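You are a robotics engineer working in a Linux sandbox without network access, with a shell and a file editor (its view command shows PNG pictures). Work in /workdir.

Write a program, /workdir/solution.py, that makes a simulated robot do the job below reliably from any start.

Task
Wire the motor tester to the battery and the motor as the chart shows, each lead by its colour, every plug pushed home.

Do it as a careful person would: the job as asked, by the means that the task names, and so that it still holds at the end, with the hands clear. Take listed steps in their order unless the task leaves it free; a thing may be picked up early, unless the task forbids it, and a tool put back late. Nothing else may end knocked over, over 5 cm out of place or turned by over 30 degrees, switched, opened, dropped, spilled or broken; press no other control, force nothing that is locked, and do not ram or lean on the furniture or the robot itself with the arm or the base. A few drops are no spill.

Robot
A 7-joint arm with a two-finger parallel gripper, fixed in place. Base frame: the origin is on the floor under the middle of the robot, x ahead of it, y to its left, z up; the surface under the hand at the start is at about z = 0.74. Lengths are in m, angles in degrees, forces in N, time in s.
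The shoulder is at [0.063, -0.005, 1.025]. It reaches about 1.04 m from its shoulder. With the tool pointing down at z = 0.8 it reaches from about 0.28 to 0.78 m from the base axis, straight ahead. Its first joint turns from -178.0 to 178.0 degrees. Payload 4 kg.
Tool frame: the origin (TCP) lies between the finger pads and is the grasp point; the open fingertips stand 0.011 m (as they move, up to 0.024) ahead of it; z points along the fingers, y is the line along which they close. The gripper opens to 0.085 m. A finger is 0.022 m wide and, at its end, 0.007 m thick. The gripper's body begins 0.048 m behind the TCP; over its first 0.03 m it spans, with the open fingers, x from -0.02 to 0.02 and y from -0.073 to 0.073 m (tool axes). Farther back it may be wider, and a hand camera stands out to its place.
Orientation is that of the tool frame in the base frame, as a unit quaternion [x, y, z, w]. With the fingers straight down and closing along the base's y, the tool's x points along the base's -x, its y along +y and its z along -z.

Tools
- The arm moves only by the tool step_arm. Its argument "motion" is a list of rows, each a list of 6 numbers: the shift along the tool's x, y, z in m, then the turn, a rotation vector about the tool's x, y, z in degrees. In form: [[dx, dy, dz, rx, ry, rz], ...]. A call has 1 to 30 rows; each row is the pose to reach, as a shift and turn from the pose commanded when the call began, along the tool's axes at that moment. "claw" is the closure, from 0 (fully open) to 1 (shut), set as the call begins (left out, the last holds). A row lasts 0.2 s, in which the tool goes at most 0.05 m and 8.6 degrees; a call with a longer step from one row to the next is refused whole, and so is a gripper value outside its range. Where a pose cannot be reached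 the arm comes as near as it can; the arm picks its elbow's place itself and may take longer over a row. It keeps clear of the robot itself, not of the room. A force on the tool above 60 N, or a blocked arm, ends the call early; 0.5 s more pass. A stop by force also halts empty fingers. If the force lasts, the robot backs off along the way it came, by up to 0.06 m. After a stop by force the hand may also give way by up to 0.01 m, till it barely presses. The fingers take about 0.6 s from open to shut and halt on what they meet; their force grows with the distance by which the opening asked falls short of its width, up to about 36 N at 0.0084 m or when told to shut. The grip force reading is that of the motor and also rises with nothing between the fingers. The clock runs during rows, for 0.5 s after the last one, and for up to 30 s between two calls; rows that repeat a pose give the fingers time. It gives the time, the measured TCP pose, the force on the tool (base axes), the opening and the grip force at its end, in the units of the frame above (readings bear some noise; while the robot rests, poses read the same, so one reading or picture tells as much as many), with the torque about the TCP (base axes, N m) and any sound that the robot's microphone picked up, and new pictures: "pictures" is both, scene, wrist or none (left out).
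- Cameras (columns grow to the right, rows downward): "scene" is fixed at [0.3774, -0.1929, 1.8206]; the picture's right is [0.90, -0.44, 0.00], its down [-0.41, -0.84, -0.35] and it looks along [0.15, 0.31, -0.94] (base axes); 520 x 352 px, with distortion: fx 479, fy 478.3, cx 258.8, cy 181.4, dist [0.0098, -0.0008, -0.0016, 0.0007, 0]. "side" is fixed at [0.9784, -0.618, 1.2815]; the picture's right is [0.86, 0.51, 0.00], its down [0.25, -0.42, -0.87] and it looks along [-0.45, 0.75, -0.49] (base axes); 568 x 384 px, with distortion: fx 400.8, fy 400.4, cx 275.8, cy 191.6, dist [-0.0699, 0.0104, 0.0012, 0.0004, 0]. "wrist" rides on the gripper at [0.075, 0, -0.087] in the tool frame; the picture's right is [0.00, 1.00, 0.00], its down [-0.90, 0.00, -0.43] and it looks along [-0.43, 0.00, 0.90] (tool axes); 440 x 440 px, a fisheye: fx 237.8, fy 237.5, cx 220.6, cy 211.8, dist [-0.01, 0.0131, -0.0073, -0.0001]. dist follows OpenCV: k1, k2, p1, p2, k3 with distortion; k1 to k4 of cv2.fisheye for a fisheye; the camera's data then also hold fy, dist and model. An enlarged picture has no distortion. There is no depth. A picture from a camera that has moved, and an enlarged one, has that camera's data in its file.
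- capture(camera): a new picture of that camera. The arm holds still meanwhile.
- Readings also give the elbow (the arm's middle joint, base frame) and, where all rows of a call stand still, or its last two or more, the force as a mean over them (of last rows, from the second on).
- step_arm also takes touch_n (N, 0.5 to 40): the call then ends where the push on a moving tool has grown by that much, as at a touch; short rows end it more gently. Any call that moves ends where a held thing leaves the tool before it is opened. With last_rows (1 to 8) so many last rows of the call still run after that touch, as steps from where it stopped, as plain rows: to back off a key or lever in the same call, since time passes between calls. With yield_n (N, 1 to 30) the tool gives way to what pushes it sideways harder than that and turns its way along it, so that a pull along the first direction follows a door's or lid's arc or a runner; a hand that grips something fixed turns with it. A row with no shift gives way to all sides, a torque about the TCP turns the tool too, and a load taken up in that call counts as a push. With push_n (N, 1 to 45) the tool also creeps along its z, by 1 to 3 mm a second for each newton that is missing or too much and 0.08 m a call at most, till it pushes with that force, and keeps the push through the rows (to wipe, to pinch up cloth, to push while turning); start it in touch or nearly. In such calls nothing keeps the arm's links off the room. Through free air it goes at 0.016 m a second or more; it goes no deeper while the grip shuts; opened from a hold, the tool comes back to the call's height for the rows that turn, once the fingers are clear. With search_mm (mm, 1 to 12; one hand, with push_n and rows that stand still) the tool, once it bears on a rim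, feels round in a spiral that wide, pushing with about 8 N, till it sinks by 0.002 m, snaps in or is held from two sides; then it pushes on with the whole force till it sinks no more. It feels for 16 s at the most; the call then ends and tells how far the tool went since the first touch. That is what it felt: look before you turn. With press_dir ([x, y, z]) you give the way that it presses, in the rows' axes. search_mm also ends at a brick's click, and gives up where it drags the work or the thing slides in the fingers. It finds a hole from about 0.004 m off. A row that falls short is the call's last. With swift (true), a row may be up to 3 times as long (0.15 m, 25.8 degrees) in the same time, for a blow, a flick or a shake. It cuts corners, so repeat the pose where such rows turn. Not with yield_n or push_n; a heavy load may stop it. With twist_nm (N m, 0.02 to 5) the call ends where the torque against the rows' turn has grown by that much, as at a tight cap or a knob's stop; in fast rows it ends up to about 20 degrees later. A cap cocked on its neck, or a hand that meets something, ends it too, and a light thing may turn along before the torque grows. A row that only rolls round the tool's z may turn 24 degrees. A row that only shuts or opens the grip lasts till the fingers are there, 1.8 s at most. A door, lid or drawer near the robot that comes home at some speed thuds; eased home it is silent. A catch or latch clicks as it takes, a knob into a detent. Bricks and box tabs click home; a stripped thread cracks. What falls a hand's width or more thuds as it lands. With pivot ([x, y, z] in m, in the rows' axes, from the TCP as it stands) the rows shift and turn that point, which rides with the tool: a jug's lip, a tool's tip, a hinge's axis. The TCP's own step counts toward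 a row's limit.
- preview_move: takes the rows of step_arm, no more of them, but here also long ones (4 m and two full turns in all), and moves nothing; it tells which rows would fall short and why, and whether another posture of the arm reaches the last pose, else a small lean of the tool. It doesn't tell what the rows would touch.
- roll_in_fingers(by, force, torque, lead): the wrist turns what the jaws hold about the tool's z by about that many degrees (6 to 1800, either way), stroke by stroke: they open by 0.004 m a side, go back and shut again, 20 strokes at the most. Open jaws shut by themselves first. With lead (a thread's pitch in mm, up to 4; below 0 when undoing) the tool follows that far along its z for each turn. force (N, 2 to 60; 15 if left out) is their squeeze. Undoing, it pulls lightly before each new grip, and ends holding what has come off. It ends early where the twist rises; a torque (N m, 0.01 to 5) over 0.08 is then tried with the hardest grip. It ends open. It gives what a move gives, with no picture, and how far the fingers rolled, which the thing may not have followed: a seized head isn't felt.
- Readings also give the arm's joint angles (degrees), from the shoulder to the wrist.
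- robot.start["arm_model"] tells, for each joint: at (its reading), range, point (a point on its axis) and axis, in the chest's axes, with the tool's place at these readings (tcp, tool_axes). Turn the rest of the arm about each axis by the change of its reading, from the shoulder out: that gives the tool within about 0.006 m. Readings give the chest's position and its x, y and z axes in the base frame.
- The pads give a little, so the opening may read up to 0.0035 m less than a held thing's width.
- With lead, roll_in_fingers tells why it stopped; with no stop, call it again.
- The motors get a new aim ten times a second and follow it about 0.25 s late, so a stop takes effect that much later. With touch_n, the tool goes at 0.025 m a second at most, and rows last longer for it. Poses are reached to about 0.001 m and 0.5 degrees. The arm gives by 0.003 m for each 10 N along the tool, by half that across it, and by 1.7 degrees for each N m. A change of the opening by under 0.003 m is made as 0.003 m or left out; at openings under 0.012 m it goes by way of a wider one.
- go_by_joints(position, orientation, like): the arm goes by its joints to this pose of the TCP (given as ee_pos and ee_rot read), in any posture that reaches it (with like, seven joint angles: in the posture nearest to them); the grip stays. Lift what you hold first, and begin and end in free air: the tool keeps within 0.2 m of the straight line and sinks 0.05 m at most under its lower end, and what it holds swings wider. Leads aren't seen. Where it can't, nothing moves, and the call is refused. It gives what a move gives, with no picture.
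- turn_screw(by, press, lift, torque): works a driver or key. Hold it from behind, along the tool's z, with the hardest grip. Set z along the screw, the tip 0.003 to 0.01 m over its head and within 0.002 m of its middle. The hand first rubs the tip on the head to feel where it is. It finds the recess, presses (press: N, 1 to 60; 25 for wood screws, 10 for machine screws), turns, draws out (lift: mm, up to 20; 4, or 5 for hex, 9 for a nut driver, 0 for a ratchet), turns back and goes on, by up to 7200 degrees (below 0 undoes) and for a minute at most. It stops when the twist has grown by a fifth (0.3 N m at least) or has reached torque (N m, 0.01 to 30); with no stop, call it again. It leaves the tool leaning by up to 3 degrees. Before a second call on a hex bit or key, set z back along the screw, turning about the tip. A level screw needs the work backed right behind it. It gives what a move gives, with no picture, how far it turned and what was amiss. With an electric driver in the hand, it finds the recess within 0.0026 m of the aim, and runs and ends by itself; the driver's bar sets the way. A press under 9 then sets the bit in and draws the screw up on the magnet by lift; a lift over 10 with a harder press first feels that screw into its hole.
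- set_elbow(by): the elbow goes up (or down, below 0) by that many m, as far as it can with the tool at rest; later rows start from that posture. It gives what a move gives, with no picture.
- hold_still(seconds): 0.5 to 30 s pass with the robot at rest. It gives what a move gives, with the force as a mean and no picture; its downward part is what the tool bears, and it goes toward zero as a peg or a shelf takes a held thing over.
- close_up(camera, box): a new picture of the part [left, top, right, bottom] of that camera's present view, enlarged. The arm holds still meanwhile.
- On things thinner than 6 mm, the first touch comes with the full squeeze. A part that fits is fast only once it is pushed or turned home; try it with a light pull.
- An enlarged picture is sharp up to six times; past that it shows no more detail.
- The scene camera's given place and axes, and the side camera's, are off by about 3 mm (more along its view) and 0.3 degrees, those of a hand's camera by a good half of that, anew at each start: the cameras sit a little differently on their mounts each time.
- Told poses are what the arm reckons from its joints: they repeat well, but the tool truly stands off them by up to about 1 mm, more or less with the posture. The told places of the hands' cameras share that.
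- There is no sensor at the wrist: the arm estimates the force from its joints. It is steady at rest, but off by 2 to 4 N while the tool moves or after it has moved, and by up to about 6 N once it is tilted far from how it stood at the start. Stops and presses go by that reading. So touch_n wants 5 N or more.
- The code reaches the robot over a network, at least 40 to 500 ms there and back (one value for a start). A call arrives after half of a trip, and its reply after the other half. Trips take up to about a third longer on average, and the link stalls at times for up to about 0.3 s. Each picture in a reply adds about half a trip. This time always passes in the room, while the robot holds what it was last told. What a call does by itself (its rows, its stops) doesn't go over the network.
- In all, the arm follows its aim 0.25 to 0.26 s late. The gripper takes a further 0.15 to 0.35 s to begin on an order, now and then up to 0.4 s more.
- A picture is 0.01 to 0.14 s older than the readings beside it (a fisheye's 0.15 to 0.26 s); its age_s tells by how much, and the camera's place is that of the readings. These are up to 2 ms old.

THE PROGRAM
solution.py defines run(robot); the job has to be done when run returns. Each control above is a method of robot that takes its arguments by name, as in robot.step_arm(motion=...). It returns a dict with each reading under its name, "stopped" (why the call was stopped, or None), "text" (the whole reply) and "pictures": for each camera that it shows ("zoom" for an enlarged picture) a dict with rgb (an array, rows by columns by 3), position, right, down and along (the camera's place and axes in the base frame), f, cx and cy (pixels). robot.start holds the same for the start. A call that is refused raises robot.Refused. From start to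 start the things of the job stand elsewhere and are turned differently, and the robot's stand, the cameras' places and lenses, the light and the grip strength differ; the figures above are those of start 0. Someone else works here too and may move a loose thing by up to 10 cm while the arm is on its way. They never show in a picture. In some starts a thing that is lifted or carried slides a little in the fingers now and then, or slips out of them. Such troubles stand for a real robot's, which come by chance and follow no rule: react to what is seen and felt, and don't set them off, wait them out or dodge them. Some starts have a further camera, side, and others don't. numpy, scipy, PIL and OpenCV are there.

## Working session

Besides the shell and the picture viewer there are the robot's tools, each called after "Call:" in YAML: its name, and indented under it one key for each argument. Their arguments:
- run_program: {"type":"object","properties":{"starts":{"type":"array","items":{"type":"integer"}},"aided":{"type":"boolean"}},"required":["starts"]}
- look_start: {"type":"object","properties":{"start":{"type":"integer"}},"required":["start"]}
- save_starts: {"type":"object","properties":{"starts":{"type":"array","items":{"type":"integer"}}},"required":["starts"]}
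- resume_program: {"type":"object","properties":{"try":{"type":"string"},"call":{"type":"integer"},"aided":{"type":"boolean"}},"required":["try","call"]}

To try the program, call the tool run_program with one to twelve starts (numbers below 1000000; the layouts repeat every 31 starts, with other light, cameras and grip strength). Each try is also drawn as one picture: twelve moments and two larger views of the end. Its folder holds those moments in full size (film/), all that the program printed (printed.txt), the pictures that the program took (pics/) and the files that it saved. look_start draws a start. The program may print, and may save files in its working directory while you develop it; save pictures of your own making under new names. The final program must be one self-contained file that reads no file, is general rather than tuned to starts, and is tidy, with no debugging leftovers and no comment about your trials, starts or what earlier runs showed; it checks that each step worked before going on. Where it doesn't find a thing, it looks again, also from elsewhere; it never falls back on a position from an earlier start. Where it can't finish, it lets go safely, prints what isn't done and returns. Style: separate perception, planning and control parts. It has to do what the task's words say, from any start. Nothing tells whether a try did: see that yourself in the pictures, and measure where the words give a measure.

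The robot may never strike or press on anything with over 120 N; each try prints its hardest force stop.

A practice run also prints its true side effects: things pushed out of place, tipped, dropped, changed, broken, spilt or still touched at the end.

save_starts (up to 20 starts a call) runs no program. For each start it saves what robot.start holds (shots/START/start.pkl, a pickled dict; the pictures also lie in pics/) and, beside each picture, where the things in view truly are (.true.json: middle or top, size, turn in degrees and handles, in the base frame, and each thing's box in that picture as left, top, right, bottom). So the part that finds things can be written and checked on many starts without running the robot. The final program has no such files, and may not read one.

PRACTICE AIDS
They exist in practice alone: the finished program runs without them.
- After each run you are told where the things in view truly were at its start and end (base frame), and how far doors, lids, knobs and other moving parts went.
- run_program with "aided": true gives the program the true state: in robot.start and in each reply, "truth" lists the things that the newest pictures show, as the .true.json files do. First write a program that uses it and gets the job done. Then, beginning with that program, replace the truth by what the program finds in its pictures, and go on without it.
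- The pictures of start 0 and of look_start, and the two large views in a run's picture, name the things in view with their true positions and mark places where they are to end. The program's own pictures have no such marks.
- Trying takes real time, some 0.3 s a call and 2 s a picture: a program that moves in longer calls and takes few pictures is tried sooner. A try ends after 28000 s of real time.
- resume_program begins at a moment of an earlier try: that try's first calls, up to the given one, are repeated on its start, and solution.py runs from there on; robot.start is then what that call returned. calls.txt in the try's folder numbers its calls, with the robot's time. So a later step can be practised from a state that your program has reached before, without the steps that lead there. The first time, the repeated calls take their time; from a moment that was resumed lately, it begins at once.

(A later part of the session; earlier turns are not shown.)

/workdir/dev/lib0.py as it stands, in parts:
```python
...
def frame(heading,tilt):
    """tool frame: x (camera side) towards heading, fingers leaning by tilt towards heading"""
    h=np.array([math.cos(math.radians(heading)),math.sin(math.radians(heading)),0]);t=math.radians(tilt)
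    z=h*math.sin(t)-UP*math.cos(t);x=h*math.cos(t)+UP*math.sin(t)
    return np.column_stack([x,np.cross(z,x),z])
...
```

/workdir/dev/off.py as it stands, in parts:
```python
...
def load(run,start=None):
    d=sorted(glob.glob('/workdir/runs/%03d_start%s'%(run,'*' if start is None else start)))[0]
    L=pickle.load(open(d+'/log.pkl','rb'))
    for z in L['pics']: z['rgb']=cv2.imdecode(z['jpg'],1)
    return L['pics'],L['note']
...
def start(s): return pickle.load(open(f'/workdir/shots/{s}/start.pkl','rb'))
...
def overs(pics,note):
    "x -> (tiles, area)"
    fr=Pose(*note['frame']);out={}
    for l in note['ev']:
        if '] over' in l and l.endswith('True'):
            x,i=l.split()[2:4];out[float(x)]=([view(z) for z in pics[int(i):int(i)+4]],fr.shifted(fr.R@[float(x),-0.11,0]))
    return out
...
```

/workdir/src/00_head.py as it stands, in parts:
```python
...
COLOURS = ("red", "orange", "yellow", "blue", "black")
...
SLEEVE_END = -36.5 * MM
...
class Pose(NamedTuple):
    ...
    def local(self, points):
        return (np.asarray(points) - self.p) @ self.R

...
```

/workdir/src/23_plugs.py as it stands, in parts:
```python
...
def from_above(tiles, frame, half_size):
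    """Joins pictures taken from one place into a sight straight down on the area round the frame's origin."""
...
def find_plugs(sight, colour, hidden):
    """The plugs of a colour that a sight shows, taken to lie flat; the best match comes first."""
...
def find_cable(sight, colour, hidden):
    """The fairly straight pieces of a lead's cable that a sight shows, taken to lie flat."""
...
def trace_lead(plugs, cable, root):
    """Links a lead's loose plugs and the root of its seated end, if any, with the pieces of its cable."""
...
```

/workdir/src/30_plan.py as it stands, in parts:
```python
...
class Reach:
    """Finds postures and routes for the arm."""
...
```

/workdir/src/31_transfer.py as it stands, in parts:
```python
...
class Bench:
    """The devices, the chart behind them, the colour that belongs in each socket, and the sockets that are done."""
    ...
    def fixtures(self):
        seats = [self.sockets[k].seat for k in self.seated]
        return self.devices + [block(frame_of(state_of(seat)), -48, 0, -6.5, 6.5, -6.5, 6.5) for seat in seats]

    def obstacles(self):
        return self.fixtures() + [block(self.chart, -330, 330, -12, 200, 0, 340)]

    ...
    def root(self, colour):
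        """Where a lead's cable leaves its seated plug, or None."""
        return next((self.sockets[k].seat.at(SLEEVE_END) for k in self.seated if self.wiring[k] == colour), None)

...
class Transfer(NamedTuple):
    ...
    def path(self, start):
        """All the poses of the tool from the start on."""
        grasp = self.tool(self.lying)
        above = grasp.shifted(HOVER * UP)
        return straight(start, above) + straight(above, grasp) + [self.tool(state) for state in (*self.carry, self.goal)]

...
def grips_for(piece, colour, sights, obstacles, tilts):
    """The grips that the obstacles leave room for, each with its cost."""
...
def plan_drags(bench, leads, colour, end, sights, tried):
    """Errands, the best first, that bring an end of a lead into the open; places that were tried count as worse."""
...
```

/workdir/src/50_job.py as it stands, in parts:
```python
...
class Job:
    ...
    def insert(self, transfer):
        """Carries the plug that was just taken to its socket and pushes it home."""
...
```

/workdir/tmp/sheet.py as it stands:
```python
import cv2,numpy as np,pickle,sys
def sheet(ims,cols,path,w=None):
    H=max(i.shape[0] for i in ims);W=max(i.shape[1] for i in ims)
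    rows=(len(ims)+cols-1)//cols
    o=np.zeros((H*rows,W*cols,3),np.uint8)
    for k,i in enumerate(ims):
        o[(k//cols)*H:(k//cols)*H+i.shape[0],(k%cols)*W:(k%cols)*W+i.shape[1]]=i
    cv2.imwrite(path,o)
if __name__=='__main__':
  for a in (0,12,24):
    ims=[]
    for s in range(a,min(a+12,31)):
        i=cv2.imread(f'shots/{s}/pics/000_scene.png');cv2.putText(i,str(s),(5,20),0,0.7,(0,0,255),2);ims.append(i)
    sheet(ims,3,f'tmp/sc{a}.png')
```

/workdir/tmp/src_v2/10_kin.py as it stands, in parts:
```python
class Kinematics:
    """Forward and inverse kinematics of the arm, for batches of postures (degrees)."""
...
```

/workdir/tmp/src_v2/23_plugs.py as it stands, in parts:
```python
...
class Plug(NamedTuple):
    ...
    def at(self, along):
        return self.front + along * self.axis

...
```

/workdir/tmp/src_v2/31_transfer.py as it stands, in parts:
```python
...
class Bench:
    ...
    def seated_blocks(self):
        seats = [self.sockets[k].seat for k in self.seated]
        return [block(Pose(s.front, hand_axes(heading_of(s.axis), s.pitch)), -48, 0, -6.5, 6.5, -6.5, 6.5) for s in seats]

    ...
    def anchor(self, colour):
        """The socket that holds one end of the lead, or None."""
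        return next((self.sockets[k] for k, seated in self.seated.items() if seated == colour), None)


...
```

```bash
cd /workdir && cat src/40_control.py src/50_job.py dev/harness.py
```

```text
# ======================================================================================
# Control
# ======================================================================================

class Arm:
    """Moves the robot, takes its pictures, and keeps its latest readings."""

    def __init__(self, robot):
        self.robot = robot
        self.kinematics = Kinematics(robot.start)
        self.calibration = Calibration(np.zeros(7), Pose(np.zeros(3), np.eye(3)))
        self.note(robot.start)
        self.wrist = View(robot.start["pictures"]["wrist"])
        self.mount = Pose(self.pose.local(self.wrist.pose.p), self.pose.R.T @ self.wrist.pose.R)

    def note(self, reply):
        self.joints = np.array(reply["joint angles"])
        told = Pose(np.array(reply["ee_pos"]), Rotation.from_quat(reply["ee_rot"]).as_matrix())
        self.pose = self.kinematics.drift(self.joints, self.calibration.joints).then(told)
        self.width = reply["width"]
        self.stopped = reply["stopped"]
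        self.heard = " ".join(line for line in reply["text"].splitlines() if line.startswith("heard"))
        self.steady = False

    def rows(self, poses):
        return [[*self.pose.local(pose.p).tolist(), *turn_between(self.pose.R, pose.R).tolist()] for pose in poses]

    def follow(self, poses, **options):
        """Goes along the poses, and tells whether nothing stopped the arm."""
        for first in range(0, len(poses), 20):
            self.note(self.robot.step_arm(motion=self.rows(poses[first:first + 20]), **options))
            if self.stopped:
                return False
        return True

    def move(self, pose, step=0.03, **options):
        return self.follow(straight(self.pose, pose, step) + [pose], **options)

    def grip(self, opening):
        self.note(self.robot.step_arm(motion=[[0.0] * 6], claw=1 - opening / FULL_OPENING))

    def swing(self, route):
        """Goes by the joints to the high pose of a route, and tells whether the robot found a way."""
        try:
            self.note(self.robot.go_by_joints(position=route.high.p.tolist(), like=route.posture.tolist(),
                                              orientation=Rotation.from_matrix(route.high.R).as_quat().tolist()))
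        except self.robot.Refused:
            return False
        return not self.stopped

    def close_up(self, point, radius):
        """An enlarged picture from the hand's camera of what lies within the radius round a point."""
        if not self.steady:
            self.note(self.robot.hold_still(seconds=0.5))
            self.steady = True
        local = self.mount.local(self.pose.local(point))
        size = self.wrist.rgb.shape[0]
        half = round(np.clip(self.wrist.focal[0] * math.atan2(radius, np.linalg.norm(local)), size / 12, size / 2))
        u, v = np.clip(self.wrist.pixels(local).round(), half, size - half).astype(int).tolist()
        reply = self.robot.close_up(camera="wrist", box=[u - half, v - half, u + half, v + half])
        view = View(reply["pictures"]["zoom"], self.joints)
        view.pose = self.calibration.corrected(self.kinematics, view)
        return view

    def push(self, plug, force, **options):
        """Pushes a plug, which is given in the tool frame, along its pin."""
        self.note(self.robot.step_arm(motion=[[0.0] * 6] * 10, push_n=force, **options,
                                      press_dir=plug.R[:, 0].tolist(), pivot=plug.apply([PIN_LENGTH, 0, 0]).tolist()))


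# ======================================================================================
# The job
# ======================================================================================

HOME = 1.5 * MM  # the most that a plug may seem to stand out
GENTLE, FIRM, HARD = 12, 24, 30  # forces (N): the limit in carrying, the push for a plug, and for a stiff one


class Job:
    def __init__(self, robot):
        self.arm = Arm(robot)
        self.reach = Reach(self.arm.kinematics)
        self.bench = None
        self.tried = []

    # ---- Getting about -----------------------------------------------------------------

    def rise(self):
        if self.arm.pose.p[2] < TRAVEL_HEIGHT - 0.01:
            self.arm.move(self.reach.high_pose(self.arm.pose), step=0.04)

    def travel(self, routes):
        """Takes the best of the routes for which the robot finds a way, and gives it."""
        for route in sorted(routes, key=lambda route: route.cost)[:8]:
            self.rise()
            if self.arm.swing(route):
                if np.linalg.norm(route.goal.p - route.high.p) > 2 * MM and not self.arm.move(route.goal, step=0.04):
                    raise Trouble(f"the arm was stopped: {self.arm.stopped}")
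                return route
        raise Trouble("the arm finds no way there")

    def choose(self, options):
        """Takes the best of the routes that head the options, and gives the rest of its option."""
        taken = self.travel([option[0] for option in options])
        return next(option[1:] for option in options if option[0] is taken)

    def look(self, eye, target, heading=None):
        """Brings the camera to about the eye, and tells whether that worked."""
        heading = heading_of(eye - target) if heading is None else heading
        try:
            self.travel(plan_view(self.reach, self.arm.joints, self.arm.mount, eye, target, heading))
        except Trouble:
            return False
        return True

    # ---- Looking -----------------------------------------------------------------------

    def search_devices(self):
        """Looks round until the sockets of all three devices are seen, and gives their rough poses."""
        rings = []
        for radius, azimuth in itertools.product((0.37, 0.45, 0.3), (25, -10, 60, -45, 95)):
            row = level(azimuth) * (radius + 0.25) + (TABLE + 0.03) * UP
            if self.look(level(azimuth) * radius + (TABLE + 0.35) * UP, row):
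                for side in (-0.24, -0.08, 0.08, 0.24):
                    rings += find_rings(self.arm.close_up(row + side * level(azimuth + 90), 0.13))
                poses = match_devices(rings)
                if poses:
                    return poses
        raise Trouble("the tester, the battery and the motor are not all to be found")

    def measure_bench(self):
        """Looks at each device from several sides, which also calibrates the camera and the joints."""
        rough, rings = self.search_devices(), []
        centres = {name: pose.apply(socket_places(name).mean(axis=0)) for name, pose in rough.items()}
        names = ("motor", "tester", "battery")
        for side, ahead, height in ((0.07, 0.17, 0.25), (0.02, 0.16, 0.19), (0.12, 0.2, 0.22)):
            for name, sign in itertools.product(names, (1, -1)):
                if self.look(rough[name].apply([sign * side, -ahead, height]), centres[name]):
                    rings += find_rings(self.arm.close_up(centres[name], 0.105))
            for heading in heading_of(rough["battery"].R[:, 1]) + np.array([60, -60]):
                if self.look(centres["battery"] + side * level(heading) + 0.2 * UP, centres["battery"], heading):
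                    rings += find_rings(self.arm.close_up(centres["battery"], 0.08))
            poses, calibration, views = refine_devices(rough, rings, self.arm.kinematics)
            names = [name for name in rough if views[name] < 2]
            if not names:
                self.arm.calibration, self.bench = calibration, Bench(poses)
                return
        raise Trouble(f"the sockets of the {names[0]} can't be made out")

    def read_wiring(self):
        middle = self.bench.chart.apply([0, 0, 0.17])
        for eye in ((0, -0.12, 0.38), (0.1, -0.05, 0.36), (-0.1, -0.18, 0.34), (-0.1, 0, 0.32), (0.05, 0, 0.32)):
            if self.look(self.bench.frame.apply(eye), middle):
                self.bench.wiring = read_chart(self.arm.close_up(middle, 0.3), self.bench.chart)
                if self.bench.wiring:
                    return
        raise Trouble("the chart can't be read")

    def overlook(self, x):
        """A sight from above on the table before the devices, round x along their row, or None."""
        area = self.bench.frame.shifted(self.bench.frame.R @ [x, -0.11, 0])
        if not self.look(area.apply([0, -0.01, 0.4]), area.apply([0, -0.01, 0]), self.bench.facing):
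            return None
        tiles = [self.arm.close_up(area.apply(corner), 0.14) for corner in grid((-0.125, 0.125), (0.08, -0.1), (0,))]
        return from_above(tiles, area, (0.32, 0.22))

    def survey(self, needed):
        """The leads that are not done, and the sights that were taken until the loose plugs of those needed showed."""
        bench, leads, sights = self.bench, {}, []
        plugs, cable = ({colour: [] for colour in bench.open_colours()} for _ in range(2))
        side = 1 if any(socket.device == "motor" for socket in bench.sockets_of(needed[0])) else -1
        for x in np.array([0.19, -0.19, 0.37, 0]) * side - 0.02:
            sight = self.overlook(x)
            if sight is None:
                continue
            sights.append(sight)
            for colour in plugs:
                plugs[colour] += find_plugs(sight, colour, bench.fixtures())
                cable[colour] += find_cable(sight, colour, bench.fixtures())
                if plugs[colour] or cable[colour]:
                    leads[colour] = trace_lead(plugs[colour], cable[colour], bench.root(colour))
            if all(colour in leads and all(map(leads[colour].shows, leads[colour].loose)) for colour in needed):
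                break
        return leads, sights

    def inspect(self, colour, piece, transfer):
        """The piece as it lies now, from two close views, and those sights."""
        sights = []
        for pose in transfer.lookouts():
            if sights and not self.arm.move(pose):
                raise Trouble(f"the arm was stopped: {self.arm.stopped}")
            sights.append(Sight(self.arm.close_up(piece.middle, 0.055)))
        seen = find_plugs(sights[0], colour, self.bench.devices)[:1] if piece.is_plug else []
        piece = max((fit_piece(sights, colour, guess) for guess in [piece, *seen]), key=lambda fit: fit.match)
        if piece.match < 0.45:
            raise Trouble("the lead is not where it seemed to be")
        return piece, sights

    def examine(self, indices):
        """How far those plugs stand out that are not home in these sockets of one device; None for an empty one."""
        bench = self.bench
        target = np.mean([bench.sockets[k].seat.at(-0.025) for k in indices], axis=0)
        back, height = (0.2, 0.16) if bench.sockets[indices[0]].upright else (0.04, 0.21)
        readings = {k: [] for k in indices}
        for aside in (0, 0.06, -0.06):
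            if readings and self.look(target + bench.frame.R @ [aside, -back, height], target, bench.facing):
                sight = Sight(self.arm.close_up(target, 0.1))
                for k in readings:
                    readings[k].append(stand_out(sight, bench.wiring[k], bench.sockets[k].seat))
                readings = {k: outs for k, outs in readings.items() if outs[-1] is None or outs[-1] > HOME}
        return {k: min((out for out in outs if out is not None), default=None) for k, outs in readings.items() if outs}

    # ---- Handling ----------------------------------------------------------------------

    def grasp(self, pose, opening, radius):
        """Sets the open fingers down from above, feeling for the last stretch, and shuts them on a piece."""
        self.arm.follow(straight(self.arm.pose, pose.shifted(HOVER * UP)), claw=1 - opening / FULL_OPENING)
        if not self.arm.stopped and self.arm.move(pose.shifted(0.02 * UP), step=0.02):
            self.arm.move(pose, step=0.004, touch_n=GENTLE)
        if np.linalg.norm(self.arm.pose.p - pose.p) > 2.5 * MM:
            raise Trouble("something is in the fingers' way")
        self.arm.grip(0)
        if not -3 * MM < self.arm.width - 2 * radius < 1.8 * MM:
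            raise Trouble(f"the fingers shut to {self.arm.width / MM:.1f} mm instead of {2 * radius / MM:.1f} mm")

    def let_go(self):
        """Opens the fingers a little and draws them back."""
        self.arm.grip(20 * MM)
        self.arm.move(self.arm.pose.shifted(-0.04 * self.arm.pose.R[:, 2]), step=0.015)

    def take(self, colour, errands, sights):
        """Takes hold for the best of the errands and gives its transfer, or gives None if there is no way to."""
        options = plan_takes(self.reach, self.arm.joints, errands, sights)
        if not options:
            return None
        errand, transfer = self.choose(options)
        self.tried.append(errand.piece.middle)
        piece, sights = self.inspect(colour, errand.piece, transfer)
        transfer = best_transfer(self.reach, self.arm.joints, self.arm.pose, errand.plan(piece, sights))
        if transfer is not None:
            self.grasp(transfer.tool(transfer.lying), transfer.grip.opening, piece.radius)
        return transfer

    def put_back(self, transfer):
        """Takes what the fingers still hold back along its way, down to the table."""
        if self.arm.width > 1 * MM:
            way = transfer.way_back()
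            nearest = np.argmin([np.linalg.norm(pose.p - self.arm.pose.p) for pose in way])
            if self.arm.move(way[nearest], step=0.008):
                self.arm.follow(way[nearest:], touch_n=GENTLE)

    def insert(self, transfer):
        """Carries the plug that was just taken to its socket and pushes it home."""
        held = self.arm.pose.inverse().then(frame_of(transfer.lying))
        held = Pose(held.p * [1, 0, 1], transfer.grip.tool().R.T)
        if not self.arm.follow([frame_of(state).then(held.inverse()) for state in transfer.carry], touch_n=GENTLE):
            raise Trouble(f"the carry was cut short: {self.arm.stopped}")
        seat = frame_of(transfer.goal)
        for search in (4, 7):
            before = seat.shifted(-(PIN_LENGTH + 3 * MM) * seat.R[:, 0]).then(held.inverse())
            for _ in range(2):
                self.arm.move(before, step=0.005)
            for force, feel in ((FIRM, dict(search_mm=search)), (HARD, {})):
                self.arm.push(held, force, **feel)
                short = -seat.local(self.arm.pose.then(held).p)[0]
                if "snap" in self.arm.heard and short < 8 * MM:
                    return
                if not 1 * MM < short < 12 * MM:
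                    break
            if short < 1 * MM:
                break
        raise Trouble("the plug does not go in")

    def drag(self, colour, end, leads, sights):
        """Lays an end of a lead in the open, and tells whether there was a way to take hold for that."""
        transfer = self.take(colour, plan_drags(self.bench, leads, colour, end, sights, self.tried), sights)
        if transfer is not None:
            if not self.arm.follow([transfer.tool(state) for state in transfer.carry], touch_n=GENTLE):
                self.put_back(transfer)
            self.let_go()
        return transfer is not None

    def mend(self, index, out, anew):
        """Takes a plug that stands out of its socket, and pushes it home or, to do it anew, lays it on the table."""
        self.bench.seated.discard(index)
        try:
            pose, transfer = self.choose(plan_regrips(self.reach, self.arm.joints, self.bench, index, out))
        finally:
            self.bench.seated.add(index)
        self.grasp(pose, transfer.grip.opening, PLUG_RADIUS)
        if anew:
            self.bench.seated.discard(index)
            self.put_back(transfer)
        else:
            self.arm.push(transfer.grip.tool().inverse(), HARD)
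        self.let_go()

    # ---- Wiring ------------------------------------------------------------------------

    def attempt(self, index, tidy):
        """Seats a plug in a socket, or else clears the way for that; if tidy, also for the plugs after it."""
        bench, colour = self.bench, self.bench.wiring[index]
        others = bench.open_colours() if tidy and bench.root(colour) is None else []
        leads, sights = self.survey([colour, *others])
        if colour not in leads:
            raise Trouble("the lead is not to be found")
        if tidy and any(self.drag(*end, leads, sights) for end in ends_to_clear(bench, index, leads)):
            return
        lead, transfer = leads[colour], None
        end = end_for(bench, index, lead)
        if lead.shows(end) and tries_at(self.tried, lead.ends[end]) < 2:
            plan = functools.partial(plan_plugging, bench, colour, bench.sockets[index], lead.ends[1 - end])
            transfer = self.take(colour, [Errand(lead.plugs[end], plan)], sights)
        if transfer is None:
            if not self.drag(colour, end, leads, sights):
                raise Trouble("there is no way to take hold of the lead")
            return
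        try:
            self.insert(transfer)
        except Trouble:
            self.put_back(transfer)
            raise
        bench.seated.add(index)
        self.tried.clear()
        self.let_go()

    def guarded(self, step, index, *arguments):
        """Makes a step for a socket; if that fails, says so and lets go."""
        try:
            step(index, *arguments)
        except Trouble as trouble:
            print(f"The {self.bench.wiring[index]} lead to the {self.bench.sockets[index].device}: {trouble}.")
            self.let_go()

    def wire(self):
        """Seats all the plugs and checks them, and gives the sockets that are not done."""
        bench, faults, mended = self.bench, {}, set()
        order = plan_order(bench, self.survey(bench.open_colours())[0])
        for _ in range(4):
            for index, out in faults.items():
                if out is None:
                    bench.seated.discard(index)
                else:
                    bench.seated.add(index)
                    self.guarded(self.mend, index, out, index in mended)
                    mended ^= {index}
            for index, attempt in itertools.product(order, range(12)):
                if index not in bench.seated:
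                    self.guarded(self.attempt, index, attempt < 8)
            faults = {}
            for name in DEVICES:
                faults |= self.examine([k for k, socket in enumerate(bench.sockets) if socket.device == name])
            if not faults:
                break
        return faults

    def run(self):
        try:
            self.measure_bench()
            self.read_wiring()
            self.arm.grip(20 * MM)
            for index in self.wire():
                print(f"Not done: the {self.bench.wiring[index]} lead is not home in the {self.bench.sockets[index].device}.")
        except (Trouble, self.arm.robot.Refused) as trouble:
            print(f"Not done: the wiring, as {trouble}.")
            self.let_go()
        self.rise()


def run(robot):
    Job(robot).run()

# ---------------- dev harness (never part of the final file) ----------------
import pickle, inspect, time as _time, traceback
LOG = []
NOTE = {'ev': []}
def ev(*a):
    NOTE['ev'].append('[%s|%.0f|p%d] ' % (NOTE.get('calls'), NOTE.get('clock', 0), len(LOG)) + ' '.join(str(np.round(x, 2).tolist()) if isinstance(x, (float, np.ndarray)) else str(x) for x in a))
_close_up = Arm.close_up
def _logged_close_up(self, point, radius):
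    view = _close_up(self, point, radius)
    stack = [f.function for f in inspect.stack(0)[1:6] if not f.function.startswith(('<', '_'))]
    LOG.append(dict(jpg=cv2.imencode('.png', view.rgb)[1], position=view.pose.p, right=view.pose.R[:, 0], down=view.pose.R[:, 1], along=view.pose.R[:, 2],
                    f=view.focal[0], cx=view.centre[0], cy=view.centre[1], tag=stack[0], stack=stack, tp=self.pose.p, tR=self.pose.R, q=self.joints,
                    width=self.width, call=NOTE.get('calls', 0), point=np.array(point), what=NOTE.get('what'), held=NOTE.get('held')))
    return view
Arm.close_up = _logged_close_up
def _wrap(owner, name, after, before=None):
    f = owner[name] if isinstance(owner, dict) else getattr(owner, name)
    def _g(*a, **k):
        if before: before(*a, **k)
        try: out = f(*a, **k)
        except Trouble as t:
            if name in ('attempt', 'mend', 'measure_bench', 'read_wiring'): ev('TROUBLE', t)
            raise
        if after: after(out, *a, **k)
        return out
    if isinstance(owner, dict): owner[name] = _g
    else: setattr(owner, name, _g)
def _loc(p): return (NOTE['frame'].local(p) * 1e3).round().astype(int).tolist()
def _pl(p): return '(%s h%.0f p%.0f m%.2f)' % (_loc(p.middle), wrap(heading_of(p.axis) - heading_of(NOTE['frame'].R[:, 0])), p.pitch, p.match)
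def _bench(out, job):
    NOTE['frame'] = job.bench.frame
    ev('calib', job.arm.calibration.joints, job.arm.calibration.camera.p * 1e3)
def _refined(out, *a):
    NOTE['poses'] = {k: tuple(v) for k, v in out[0].items()}; NOTE['calib'] = (out[1].joints, tuple(out[1].camera)); ev('views', dict(out[2]))
def _attempt(job, index, tidy):
    NOTE['what'] = (job.bench.wiring[index], index, set(job.bench.seated)); ev('== attempt', job.bench.wiring[index], index)
def _pushed(out, arm, plug, force, search_mm=0):
    seat = JOB[0].bench.sockets[NOTE['what'][1]].seat; at = arm.pose.then(plug); tip = at.apply([PIN_LENGTH, 0, 0])
    fr = Pose(seat.at(PIN_LENGTH), at.R)
    ev('push', search_mm, 'tip', fr.local(tip) * 1e3, 'ang %.1f' % math.degrees(math.acos(min(1, at.R[:, 0] @ seat.axis))), arm.heard, '|', '' if 'it sank' in (arm.stopped or '') else arm.stopped, 'w %.1f' % (arm.width * 1e3), NOTE['q'])
def _leads(out, job, needed):
    NOTE.setdefault('surveys', []).append((len(LOG), len(out[1])))
    ev('survey', len(out[1]), *['%s:%s' % (c[:3], ','.join('%s%s' % (_loc(l.ends[k])[:2], '' if l.shows(k) else '?') for k in l.loose).replace(' ', '')) for c, l in out[0].items() if c in needed])
def _took(t, job, *a):
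    if t is None: return ev('take', None)
    ev('take tilt %d open %.0f sink %.1f cost %.0f turn %.0f end %.0f roll %.0f w %.1f' % (t.grip.tilt, t.grip.opening * 1e3, t.grip.sink * 1e3, t.cost, t.goal[3] - t.lying[3], wrap(t.goal[3] - job.bench.facing), t.goal[5], job.arm.width * 1e3), 'to', _loc(t.goal[:3]), NOTE['q'])
def _mend(job, index, out, anew):
    NOTE['what'] = (job.bench.wiring[index], index, set(job.bench.seated)); ev('ODD mend', index, out * 1e3, anew)
JOB = []
_wrap(Job, '__init__', lambda out, job, r: JOB.append(job))
_wrap(Job, 'measure_bench', _bench)
_wrap(globals(), 'refine_devices', _refined)
_wrap(globals(), 'stand_out', lambda out, s, c, seat: ev('out', c, _loc(seat.front)[0], None if out is None else out * 1e3))
_wrap(Job, 'read_wiring', lambda out, job: ev('wiring', ''.join(c[0] if c != 'black' else 'k' for c in job.bench.wiring)))
_wrap(Job, 'attempt', None, _attempt)
_wrap(Job, 'mend', None, _mend)
_wrap(Job, 'survey', _leads)
_wrap(Job, 'inspect', lambda out, job, c, p, t: ev('inspect', 'plug' if p.is_plug else 'cable', _pl(out[0]), 'was', _loc(p.middle)))
_wrap(Job, 'take', _took)
_wrap(Job, 'put_back', None, lambda job, t: ev('ODD put back', job.arm.width * 1e3))
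_wrap(Job, 'drag', None, lambda job, c, e, leads, s: ev('drag', c, _loc(leads[c].ends[e])))
_wrap(Job, 'grasp', lambda out, job, g, o, r: ev('down err', g.local(job.arm.pose.p) * 1e3))
_wrap(Arm, 'push', _pushed)
class _Robot:
    def __init__(s, r): s.r = r; s.start = r.start; s.Refused = r.Refused
    def __getattr__(s, name):
        f = getattr(s.r, name)
        def call(**kw):
            try: out = f(**kw)
            except s.r.Refused as e:
                ev('REFUSED', name, str(e)[:60], NOTE.get('q'), np.round(kw.get('like', 0)).astype(int).tolist()); raise
            NOTE['calls'] = NOTE.get('calls', 0) + 1
            if 'clock' in out: NOTE['clock'] = out['clock']
            if 'joint angles' in out: NOTE['q'] = [round(a) for a in out['joint angles']]
            if 'push_n' not in kw:
                if out.get('stopped'): ev('STOP', name, out['stopped'][:120], out.get('contact_force'))
                for l in out['text'].splitlines():
                    if l.startswith('heard'): ev('HEARD', name, l)
            return out
        return call
_run = run
def run(robot):
    t = _time.process_time()
    try: _run(_Robot(robot))
    except Exception: ev(traceback.format_exc()[-1200:]); print(traceback.format_exc()[-300:])
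    finally:
        if 'frame' in NOTE: NOTE['frame'] = tuple(NOTE['frame'])
        pickle.dump(dict(pics=LOG, note=NOTE), open('log.pkl', 'wb'))
        open('ev.txt', 'w').write('\n'.join(NOTE['ev']) + '\n')
        print('seated', len(JOB[0].bench.seated) if JOB and JOB[0].bench else None, 'cpu %.0f' % (_time.process_time() - t))
```

```bash
cd /workdir && cat dev/off.py dev/t_leads.py dev/t_plan.py dev/sum.py dev/mk.sh; ls runs
```

```text
"""offline helpers: from dev.off import *"""
import glob,pickle,sys,json
for _f in sorted(glob.glob('/workdir/src/*.py')): exec(compile(open(_f).read(),_f,'exec'),globals())
sys.path.insert(0,'/workdir/tmp')
from sheet import sheet
def load(run,start=None):
    d=sorted(glob.glob('/workdir/runs/%03d_start%s'%(run,'*' if start is None else start)))[0]
    L=pickle.load(open(d+'/log.pkl','rb'))
    for z in L['pics']: z['rgb']=cv2.imdecode(z['jpg'],1)
    return L['pics'],L['note']
def starts(run): return sorted(int(d.split('start')[-1]) for d in glob.glob('/workdir/runs/%03d_start*'%run))
def view(z):
    return View(z,z['q'])
def bgr(z): return np.ascontiguousarray((z.rgb if isinstance(z,View) else z['rgb'])[:,:,::-1])
def label(i,t,size=None):
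    if size: i=cv2.resize(i,(size,size*i.shape[0]//i.shape[1]),interpolation=cv2.INTER_AREA)
    cv2.putText(i,str(t),(4,14),0,0.5,(0,255,0),1);return i
def truth(s):
    th={}
    for f in glob.glob(f'/workdir/shots/{s%31}/pics/*.true.json'):
        for t in json.load(open(f))['things']: th[(t['name'],tuple(t['centre']))]=t
    return list(th.values())
def start(s): return pickle.load(open(f'/workdir/shots/{s}/start.pkl','rb'))
def surveys():
    out={}
    for r in (16,17,18):
        for s in starts(r): out[s%31]=(r,s)
    return [out[k] for k in sorted(out)]
def overs(pics,note):
    "x -> (tiles, area)"
    fr=Pose(*note['frame']);out={}
    for l in note['ev']:
        if '] over' in l and l.endswith('True'):
            x,i=l.split()[2:4];out[float(x)]=([view(z) for z in pics[int(i):int(i)+4]],fr.shifted(fr.R@[float(x),-0.11,0]))
    return out
def img(s): return np.ascontiguousarray((np.clip(s.view.rgb*0.75,0,1)*255).astype(np.uint8)[:,:,::-1])
from dev.off import *
from multiprocessing import Pool
BG={'red':(0,0,255),'orange':(0,140,255),'yellow':(0,255,255),'blue':(255,80,0),'black':(0,0,0)}
def leads_of(sights,bench):
    leads={}
    for c in COLOURS:
        hidden=bench.devices+bench.seated_blocks()
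        plugs=[p for si in sights for p in find_plugs(si,c,hidden)]
        cable=[p for si in sights for p in find_cable(si,c,hidden)]
        a=bench.anchor(c)
        leads[c]=trace_lead(plugs,cable,None if a is None else a.seat.at(SLEEVE_END))
    return leads
def px(bench,p):
    x,y,_=bench.frame.local(p)*1e3;return int((x+520)*.6),int((130-y)*.6)
def draw(bench,leads):
    im=np.full((280,620,3),200,np.uint8)
    for b in bench.devices+bench.seated_blocks(): cv2.fillConvexPoly(im,cv2.convexHull(np.array([px(bench,p) for p in b.corners()])),(130,130,130))
    for c,l in leads.items():
        if l is None: continue
        for p in l.pieces: cv2.line(im,px(bench,p.at(-.02 if not p.is_plug else -.0275)),px(bench,p.at(-.007 if not p.is_plug else 0)),BG[c],5 if p.is_plug else 1)
        for k,e in enumerate(l.ends): cv2.circle(im,px(bench,e),9,BG[c] if l.shows(k) else (255,0,255),1)
    return im
def one(rs):
    r,s=rs;pics,note=load(r,s);o=overs(pics,note);bench=Bench({k:Pose(*v) for k,v in note['poses'].items()})
    sights=[from_above(*o[x],(0.32,0.22)) for x in (0.17,-0.21)]
    leads=leads_of(sights,bench)
    print(s,*['%s n%d L%d-%d'%(c[:3],len(l.pieces),l.arcs.sum(1).min()*1e3,l.arcs.sum(1).max()*1e3) for c,l in leads.items()])
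    return label(draw(bench,leads),s,490)
if __name__=='__main__':
    with Pool(2) as p: ims=p.map(one,surveys())
    sheet(ims,4,'tmp/a.png')
from dev.off import *
from dev.t_leads import draw,px
import time
from multiprocessing import Pool
WIRING=tuple('red black red black blue yellow orange blue yellow orange'.split())
def one(rs):
    r,s=rs;pics,note=load(r,s);o=overs(pics,note);bench=Bench({k:Pose(*v) for k,v in note['poses'].items()});bench.wiring=WIRING
    sights=[from_above(*o[x],(0.32,0.22)) for x in (0.17,-0.21)]
    leads={c:trace_lead([p for si in sights for p in find_plugs(si,c,bench.devices)],[p for si in sights for p in find_cable(si,c,bench.devices)],None) for c in COLOURS}
    reach=Reach(Kinematics(start(s%31)));order=plan_order(bench,leads);im=draw(bench,leads)
    todo=ends_to_clear(bench,order[0],leads)
    for c in (WIRING[order[0]],'red','black'):
        for e in (0,1):
            l=leads[c]
            if not(l.shows(e) and grips_for(l.plugs[e],c,[],bench.obstacles(),[(10,0)])) and (c,e) not in todo: todo.append((c,e))
    out=[]
    for c,e in todo:
        t=time.process_time();errands=plan_drags(bench,leads,c,e,sights,[]);t1=time.process_time()
        opts=plan_takes(reach,pics[-1]['q'],errands,sights)
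        if not opts: out.append(c+' NONE');continue
        route,er,tr=min(opts,key=lambda o:o[0].cost);sh=tr.goal[:3]-tr.lying[:3];h=er.piece.middle
        k=[p is er.piece for p in leads[c].pieces].index(True)
        cv2.arrowedLine(im,px(bench,h),px(bench,h+sh),(0,130,0),1)
        for j in (0,1):
            a=trailing(leads[c].ends[j],leads[c].arcs[k,j],h,(h+sh)[None])[0]
            cv2.line(im,px(bench,h+sh),px(bench,a),(255,255,255),1);cv2.circle(im,px(bench,a),3,(255,255,255),-1)
        out.append('%s %.0f+%.0f+%.0f %.1fs+%.1fs'%(c[:3],er.cost,tr.cost,route.cost-er.cost-tr.cost,t1-t,time.process_time()-t1))
    print(s,WIRING[order[0]],' | '.join(out),flush=True)
    return label(im,s,490)
if __name__=='__main__':
    with Pool(2) as p: ims=p.map(one,surveys())
    sheet(ims,4,'tmp/a.png')
"""python -m dev.sum RUN [start]: unusual events"""
import sys,glob,re
for d in sorted(glob.glob('/workdir/runs/%03d_start%s'%(int(sys.argv[1]),sys.argv[2] if len(sys.argv)>2 else '*')),key=lambda d:int(d.split('start')[-1])):
    L=open(d+'/ev.txt').read().splitlines();what='';out=[]
    for l in L:
        if '== attempt' in l: what=l.split('attempt')[1];continue
        odd=any(k in l for k in ('TROUBLE','STOP','HEARD','REFUSED','Error','File','ODD')) or ('push' in l and 'snap' not in l)
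        if 'push' in l and 'tip' in l:
            t=eval(re.search(r'tip (\[.*?\])',l).group(1));odd|=max(map(abs,t))>2.2
        if 'inspect' in l and float(l.split(' m')[-1][:4])<0.7: odd=True
        if odd: out.append('   %s %s'%(what,l[:170]))
    print(d.split('/')[-1],'attempts',sum('== attempt' in l for l in L),'drags',sum('] drag ' in l for l in L),'snaps',sum('snap' in l for l in L));print('\n'.join(out[:int(sys.argv[3]) if len(sys.argv)>3 else 8])) if out else 0
#!/bin/bash
# mk.sh [extra files]: sources + extra + harness -> solution.py
cd /workdir; cat src/*.py "$@" dev/harness.py > solution.py; python -c "import ast;ast.parse(open('solution.py').read())"
003_start0
004_start0
005_start0
006_start0
007_start0
008_start0
009_start0
010_start0
011_start0
011_start12
011_start19
011_start29
011_start3
011_start8
012_start19
012_start29
012_start8
013_start19
013_start29
013_start8
014_start0
014_start19
015_start1
015_start10
015_start2
015_start3
015_start4
015_start5
015_start6
015_start7
015_start8
015_start9
016_start11
016_start13
016_start14
016_start15
016_start16
016_start17
016_start18
016_start20
016_start21
016_start22
016_start23
016_start24
017_start16
017_start31
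017_start32
017_start33
017_start34
017_start35
017_start36
017_start37
017_start38
017_start39
017_start40
017_start41
018_start25
018_start26
018_start27
018_start28
018_start30
018_start43
018_start50
018_start60
```

```bash
cd /workdir && python - <<'E'
import re
s=open('dev/t_leads.py').read()
s=s.replace("bench.devices+bench.seated_blocks()","bench.fixtures()").replace("        a=bench.anchor(c)\n        leads[c]=trace_lead(plugs,cable,None if a is None else a.seat.at(SLEEVE_END))","        leads[c]=trace_lead(plugs,cable,bench.root(c))")
open('dev/t_leads.py','w').write(s)
E
time python -m dev.t_plan
```

```text
35 blue yel 13+2+2 0.3s+0.4s | bla 9+0+2 0.4s+0.7s
31 blue ora 38+6+2 0.3s+1.4s | bla 9+3+2 0.4s+0.7s
36 blue blu 24+1+2 0.3s+0.1s | black NONE
32 yellow ora 6+0+2 0.5s+0.2s | blu 7+0+2 0.3s+0.5s
33 blue 
37 blue yel 15+0+2 0.4s+1.2s | bla 15+0+2 0.5s+1.4s | blu 15+17+2 0.3s+0.5s
34 yellow yel 10+12+2 0.3s+0.4s | bla 17+0+2 0.3s+0.8s
38 blue yel 14+6+2 0.3s+0.1s
43 yellow red 11+0+1 0.5s+1.0s
39 yellow blu 8+0+3 0.3s+0.7s | yel 16+0+2 0.3s+0.2s | red 16+3+2 0.5s+1.4s
40 blue red 5+0+1 0.5s+0.6s | blu 24+0+2 0.3s+0.3s | bla 6+0+2 0.4s+0.7s
13 blue yel 9+0+2 0.4s+1.2s | bla 14+0+3 0.4s+0.7s | blu 16+0+2 0.3s+0.4s
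41 blue blu 22+0+2 0.3s+0.2s | red 14+0+2 0.3s+0.9s
14 blue yel 2+0+2 0.3s+0.4s | blu 22+14+1 0.3s+0.1s | bla 7+0+2 0.4s+0.8s
15 blue bla 17+0+2 0.5s+0.7s
11 blue yel 6+0+2 0.4s+1.1s | red 7+1+2 0.4s+0.3s
16 blue bla 7+0+2 0.4s+0.6s
20 blue blu 29+4+2 0.3s+0.9s | bla 6+0+2 0.4s+0.9s
21 yellow bla 15+0+2 0.5s+1.3s
17 blue red 18+0+2 0.6s+0.4s | yel 19+10+2 0.4s+1.9s | bla 29+12+3 0.2s+0.2s
18 blue ora 6+0+2 0.3s+0.6s | blu 14+1+2 0.3s+0.3s
22 blue yel 28+1+2 0.4s+0.2s | bla 22+0+3 0.5s+1.4s | blu 18+11+2 0.3s+0.1s
50 yellow yel 8+3+2 0.3s+0.1s
23 yellow blue NONE | yel 9+11+2 0.3s+0.3s
24 blue ora 9+0+2 0.4s+0.4s | bla 7+0+1 0.4s+1.0s
28 blue ora 9+0+2 0.4s+1.3s | bla 20+0+2 0.2s+0.3s | blu 13+0+2 0.3s+0.5s | red 9+0+2 0.4s+0.9s
25 blue bla 11+0+2 0.4s+1.0s | blu 43+8+2 0.4s+0.4s
26 blue bla 14+0+3 0.3s+0.9s
60 yellow ora 6+0+2 0.3s+0.8s | yel 14+0+3 0.4s+0.7s | bla 19+13+3 0.2s+0.1s
27 blue bla 14+2+2 0.4s+1.0s | blu 48+0+2 0.4s+0.4s
30 blue red 11+3+2 0.5s+0.2s
real	0m57.942s
user	1m48.579s
sys	0m0.766s
```

View /workdir/tmp/a.png

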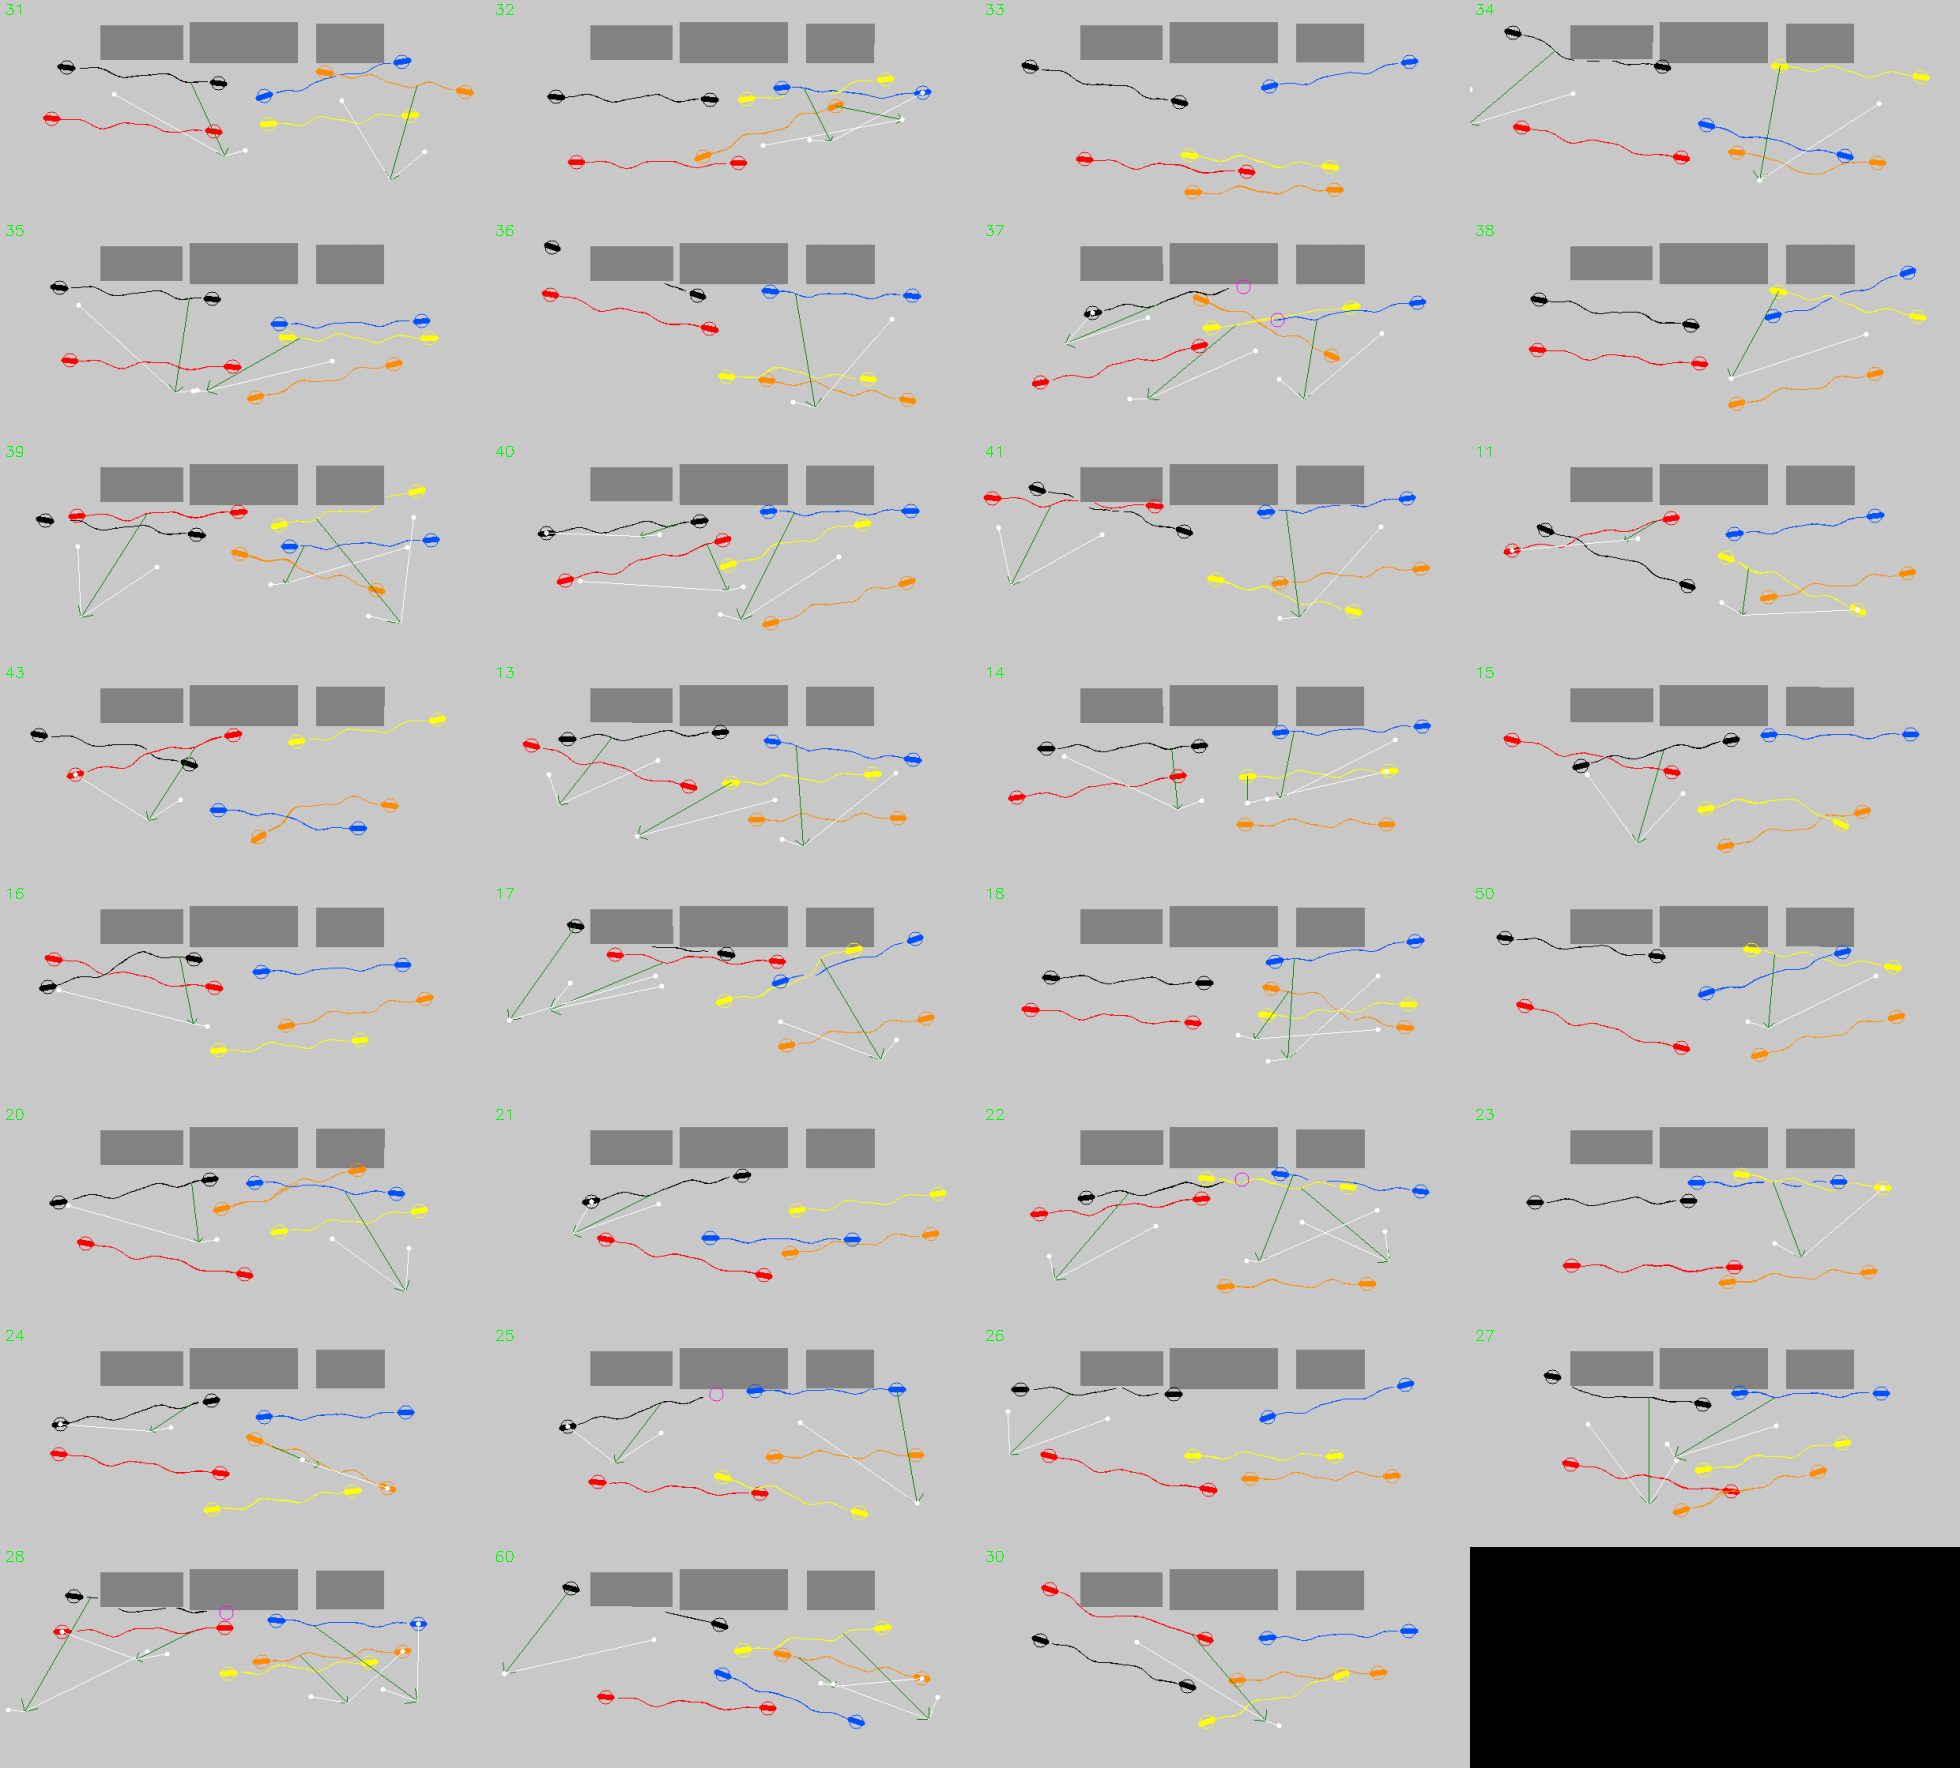

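```bash
cd /workdir && cat > tmp/w1.py <<'E'
import sys; sys.path.insert(0,'/workdir')
from dev.off import *
from dev.t_plan import WIRING
ims=[]
for r,s,c in ((17,36,'black'),(16,23,'blue')):
    pics,note=load(r,s);o=overs(pics,note);bench=Bench({k:Pose(*v) for k,v in note['poses'].items()});bench.wiring=WIRING
    sights=[from_above(*o[x],(0.32,0.22)) for x in (0.17,-0.21)]
    leads={c:trace_lead([p for si in sights for p in find_plugs(si,c,bench.devices)],[p for si in sights for p in find_cable(si,c,bench.devices)],None) for c in COLOURS}
    reach=Reach(Kinematics(start(s%31)))
    ims+= [img(x) for x in sights[::-1]]
    l=leads[c]
    print(s,[(bench.frame.local(e)*1e3).round() for e in l.ends])
    for e in (0,1):
      for er in plan_drags(bench,leads,c,e,sights,[])[:40]:
        tr=er.plan(er.piece,sights)
        print(e,(bench.frame.local(er.piece.middle)*1e3).round(),er.piece.is_plug,'%.0f'%er.cost,[round(t.cost) for t in tr],[round(c) for c,g in grips_for(er.piece,c,sights,bench.obstacles(),((0,0),(20,6)))])
sheet(ims,2,'tmp/a.png')
E
python tmp/w1.py
```

```text
36 [array([-82., -27.,   6.]), array([-389.,   75.,    6.])]
0 [-140.   -6.    2.] False 25 [] []
0 [-144.   -4.    2.] False 28 [] []
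0 [-132.   -9.    2.] False 31 [] []
0 [-124.  -12.    2.] False 34 [] []
0 [-114.  -16.    2.] False 36 [] []
0 [-389.   75.    6.] True 36 [12, 18, 32, 38] [12, 18]
0 [-117.  -13.    2.] False 37 [] []
0 [-82. -27.   6.] True 44 [] []
1 [-389.   75.    6.] True 26 [12, 18, 32, 38] [12, 18]
1 [-140.   -6.    2.] False 31 [] []
1 [-144.   -4.    2.] False 34 [] []
1 [-132.   -9.    2.] False 38 [] []
1 [-124.  -12.    2.] False 41 [] []
1 [-114.  -16.    2.] False 43 [] []
1 [-117.  -13.    2.] False 44 [] []
1 [-82. -27.   6.] True 54 [] []
23 [array([-42., -34.,   6.]), array([258., -32.,   6.])]
0 [146. -37.   2.] False 21 [93] []
0 [151. -39.   2.] False 21 [70] []
0 [160. -41.   2.] False 22 [] []
0 [167. -42.   2.] False 23 [] []
0 [173. -42.   2.] False 24 [] []
0 [209. -31.   2.] False 25 [] []
0 [215. -31.   2.] False 26 [] []
0 [224. -31.   2.] False 27 [] []
0 [258. -32.   6.] True 29 [] []
0 [ 19. -39.   2.] False 30 [] []
0 [ 15. -37.   2.] False 30 [] []
0 [ 10. -37.   2.] False 30 [] []
0 [ 23. -40.   2.] False 30 [] []
0 [  7. -35.   2.] False 31 [] []
0 [  2. -35.   2.] False 31 [] []
0 [-42. -34.   6.] True 31 [] []
0 [ -6. -34.   2.] False 31 [] []
0 [ 27. -42.   2.] False 31 [] []
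0 [ -0. -33.   2.] False 31 [] []
0 [-15. -33.   2.] False 31 [] []
0 [-11. -33.   2.] False 31 [] []
0 [ 31. -42.   2.] False 31 [] []
0 [ 46. -42.   2.] False 32 [] []
0 [ 35. -43.   2.] False 32 [] []
0 [ 46. -41.   2.] False 32 [] []
0 [ 38. -42.   2.] False 32 [] []
0 [ 56. -38.   2.] False 32 [] []
0 [ 56. -39.   2.] False 32 [] []
0 [ 75. -34.   2.] False 34 [] []
0 [ 75. -35.   2.] False 34 [] []
0 [ 84. -33.   2.] False 37 [] []
0 [ 83. -34.   2.] False 37 [] []
0 [ 93. -34.   2.] False 37 [] []
0 [ 93. -33.   2.] False 37 [] []
0 [ 65. -36.   2.] False 37 [] []
0 [ 65. -35.   2.] False 38 [] []
1 [160. -41.   2.] False 19 [] []
1 [151. -39.   2.] False 19 [70] []
1 [146. -37.   2.] False 19 [93] []
1 [209. -31.   2.] False 19 [] []
1 [215. -31.   2.] False 20 [] []
1 [167. -42.   2.] False 20 [] []
1 [224. -31.   2.] False 20 [] []
1 [173. -42.   2.] False 20 [] []
1 [258. -32.   6.] True 20 [] []
1 [ 46. -42.   2.] False 35 [] []
1 [ 19. -39.   2.] False 35 [] []
1 [ 46. -41.   2.] False 35 [] []
1 [ 56. -38.   2.] False 35 [] []
1 [ 56. -39.   2.] False 35 [] []
1 [ 23. -40.   2.] False 35 [] []
1 [ 27. -42.   2.] False 36 [] []
1 [ 15. -37.   2.] False 36 [] []
1 [ 31. -42.   2.] False 36 [] []
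1 [ 38. -42.   2.] False 36 [] []
1 [ 35. -43.   2.] False 36 [] []
1 [ 10. -37.   2.] False 36 [] []
1 [ 75. -34.   2.] False 36 [] []
1 [ 75. -35.   2.] False 37 [] []
1 [  7. -35.   2.] False 37 [] []
1 [  2. -35.   2.] False 37 [] []
1 [ -0. -33.   2.] False 37 [] []
1 [ -6. -34.   2.] False 38 [] []
1 [-11. -33.   2.] False 38 [] []
1 [ 93. -33.   2.] False 38 [] []
1 [ 93. -34.   2.] False 38 [] []
1 [-15. -33.   2.] False 38 [] []
1 [ 84. -33.   2.] False 39 [] []
1 [ 83. -34.   2.] False 39 [] []
1 [-42. -34.   6.] True 40 [] []
1 [ 65. -36.   2.] False 40 [] []
1 [ 65. -35.   2.] False 40 [] []
```

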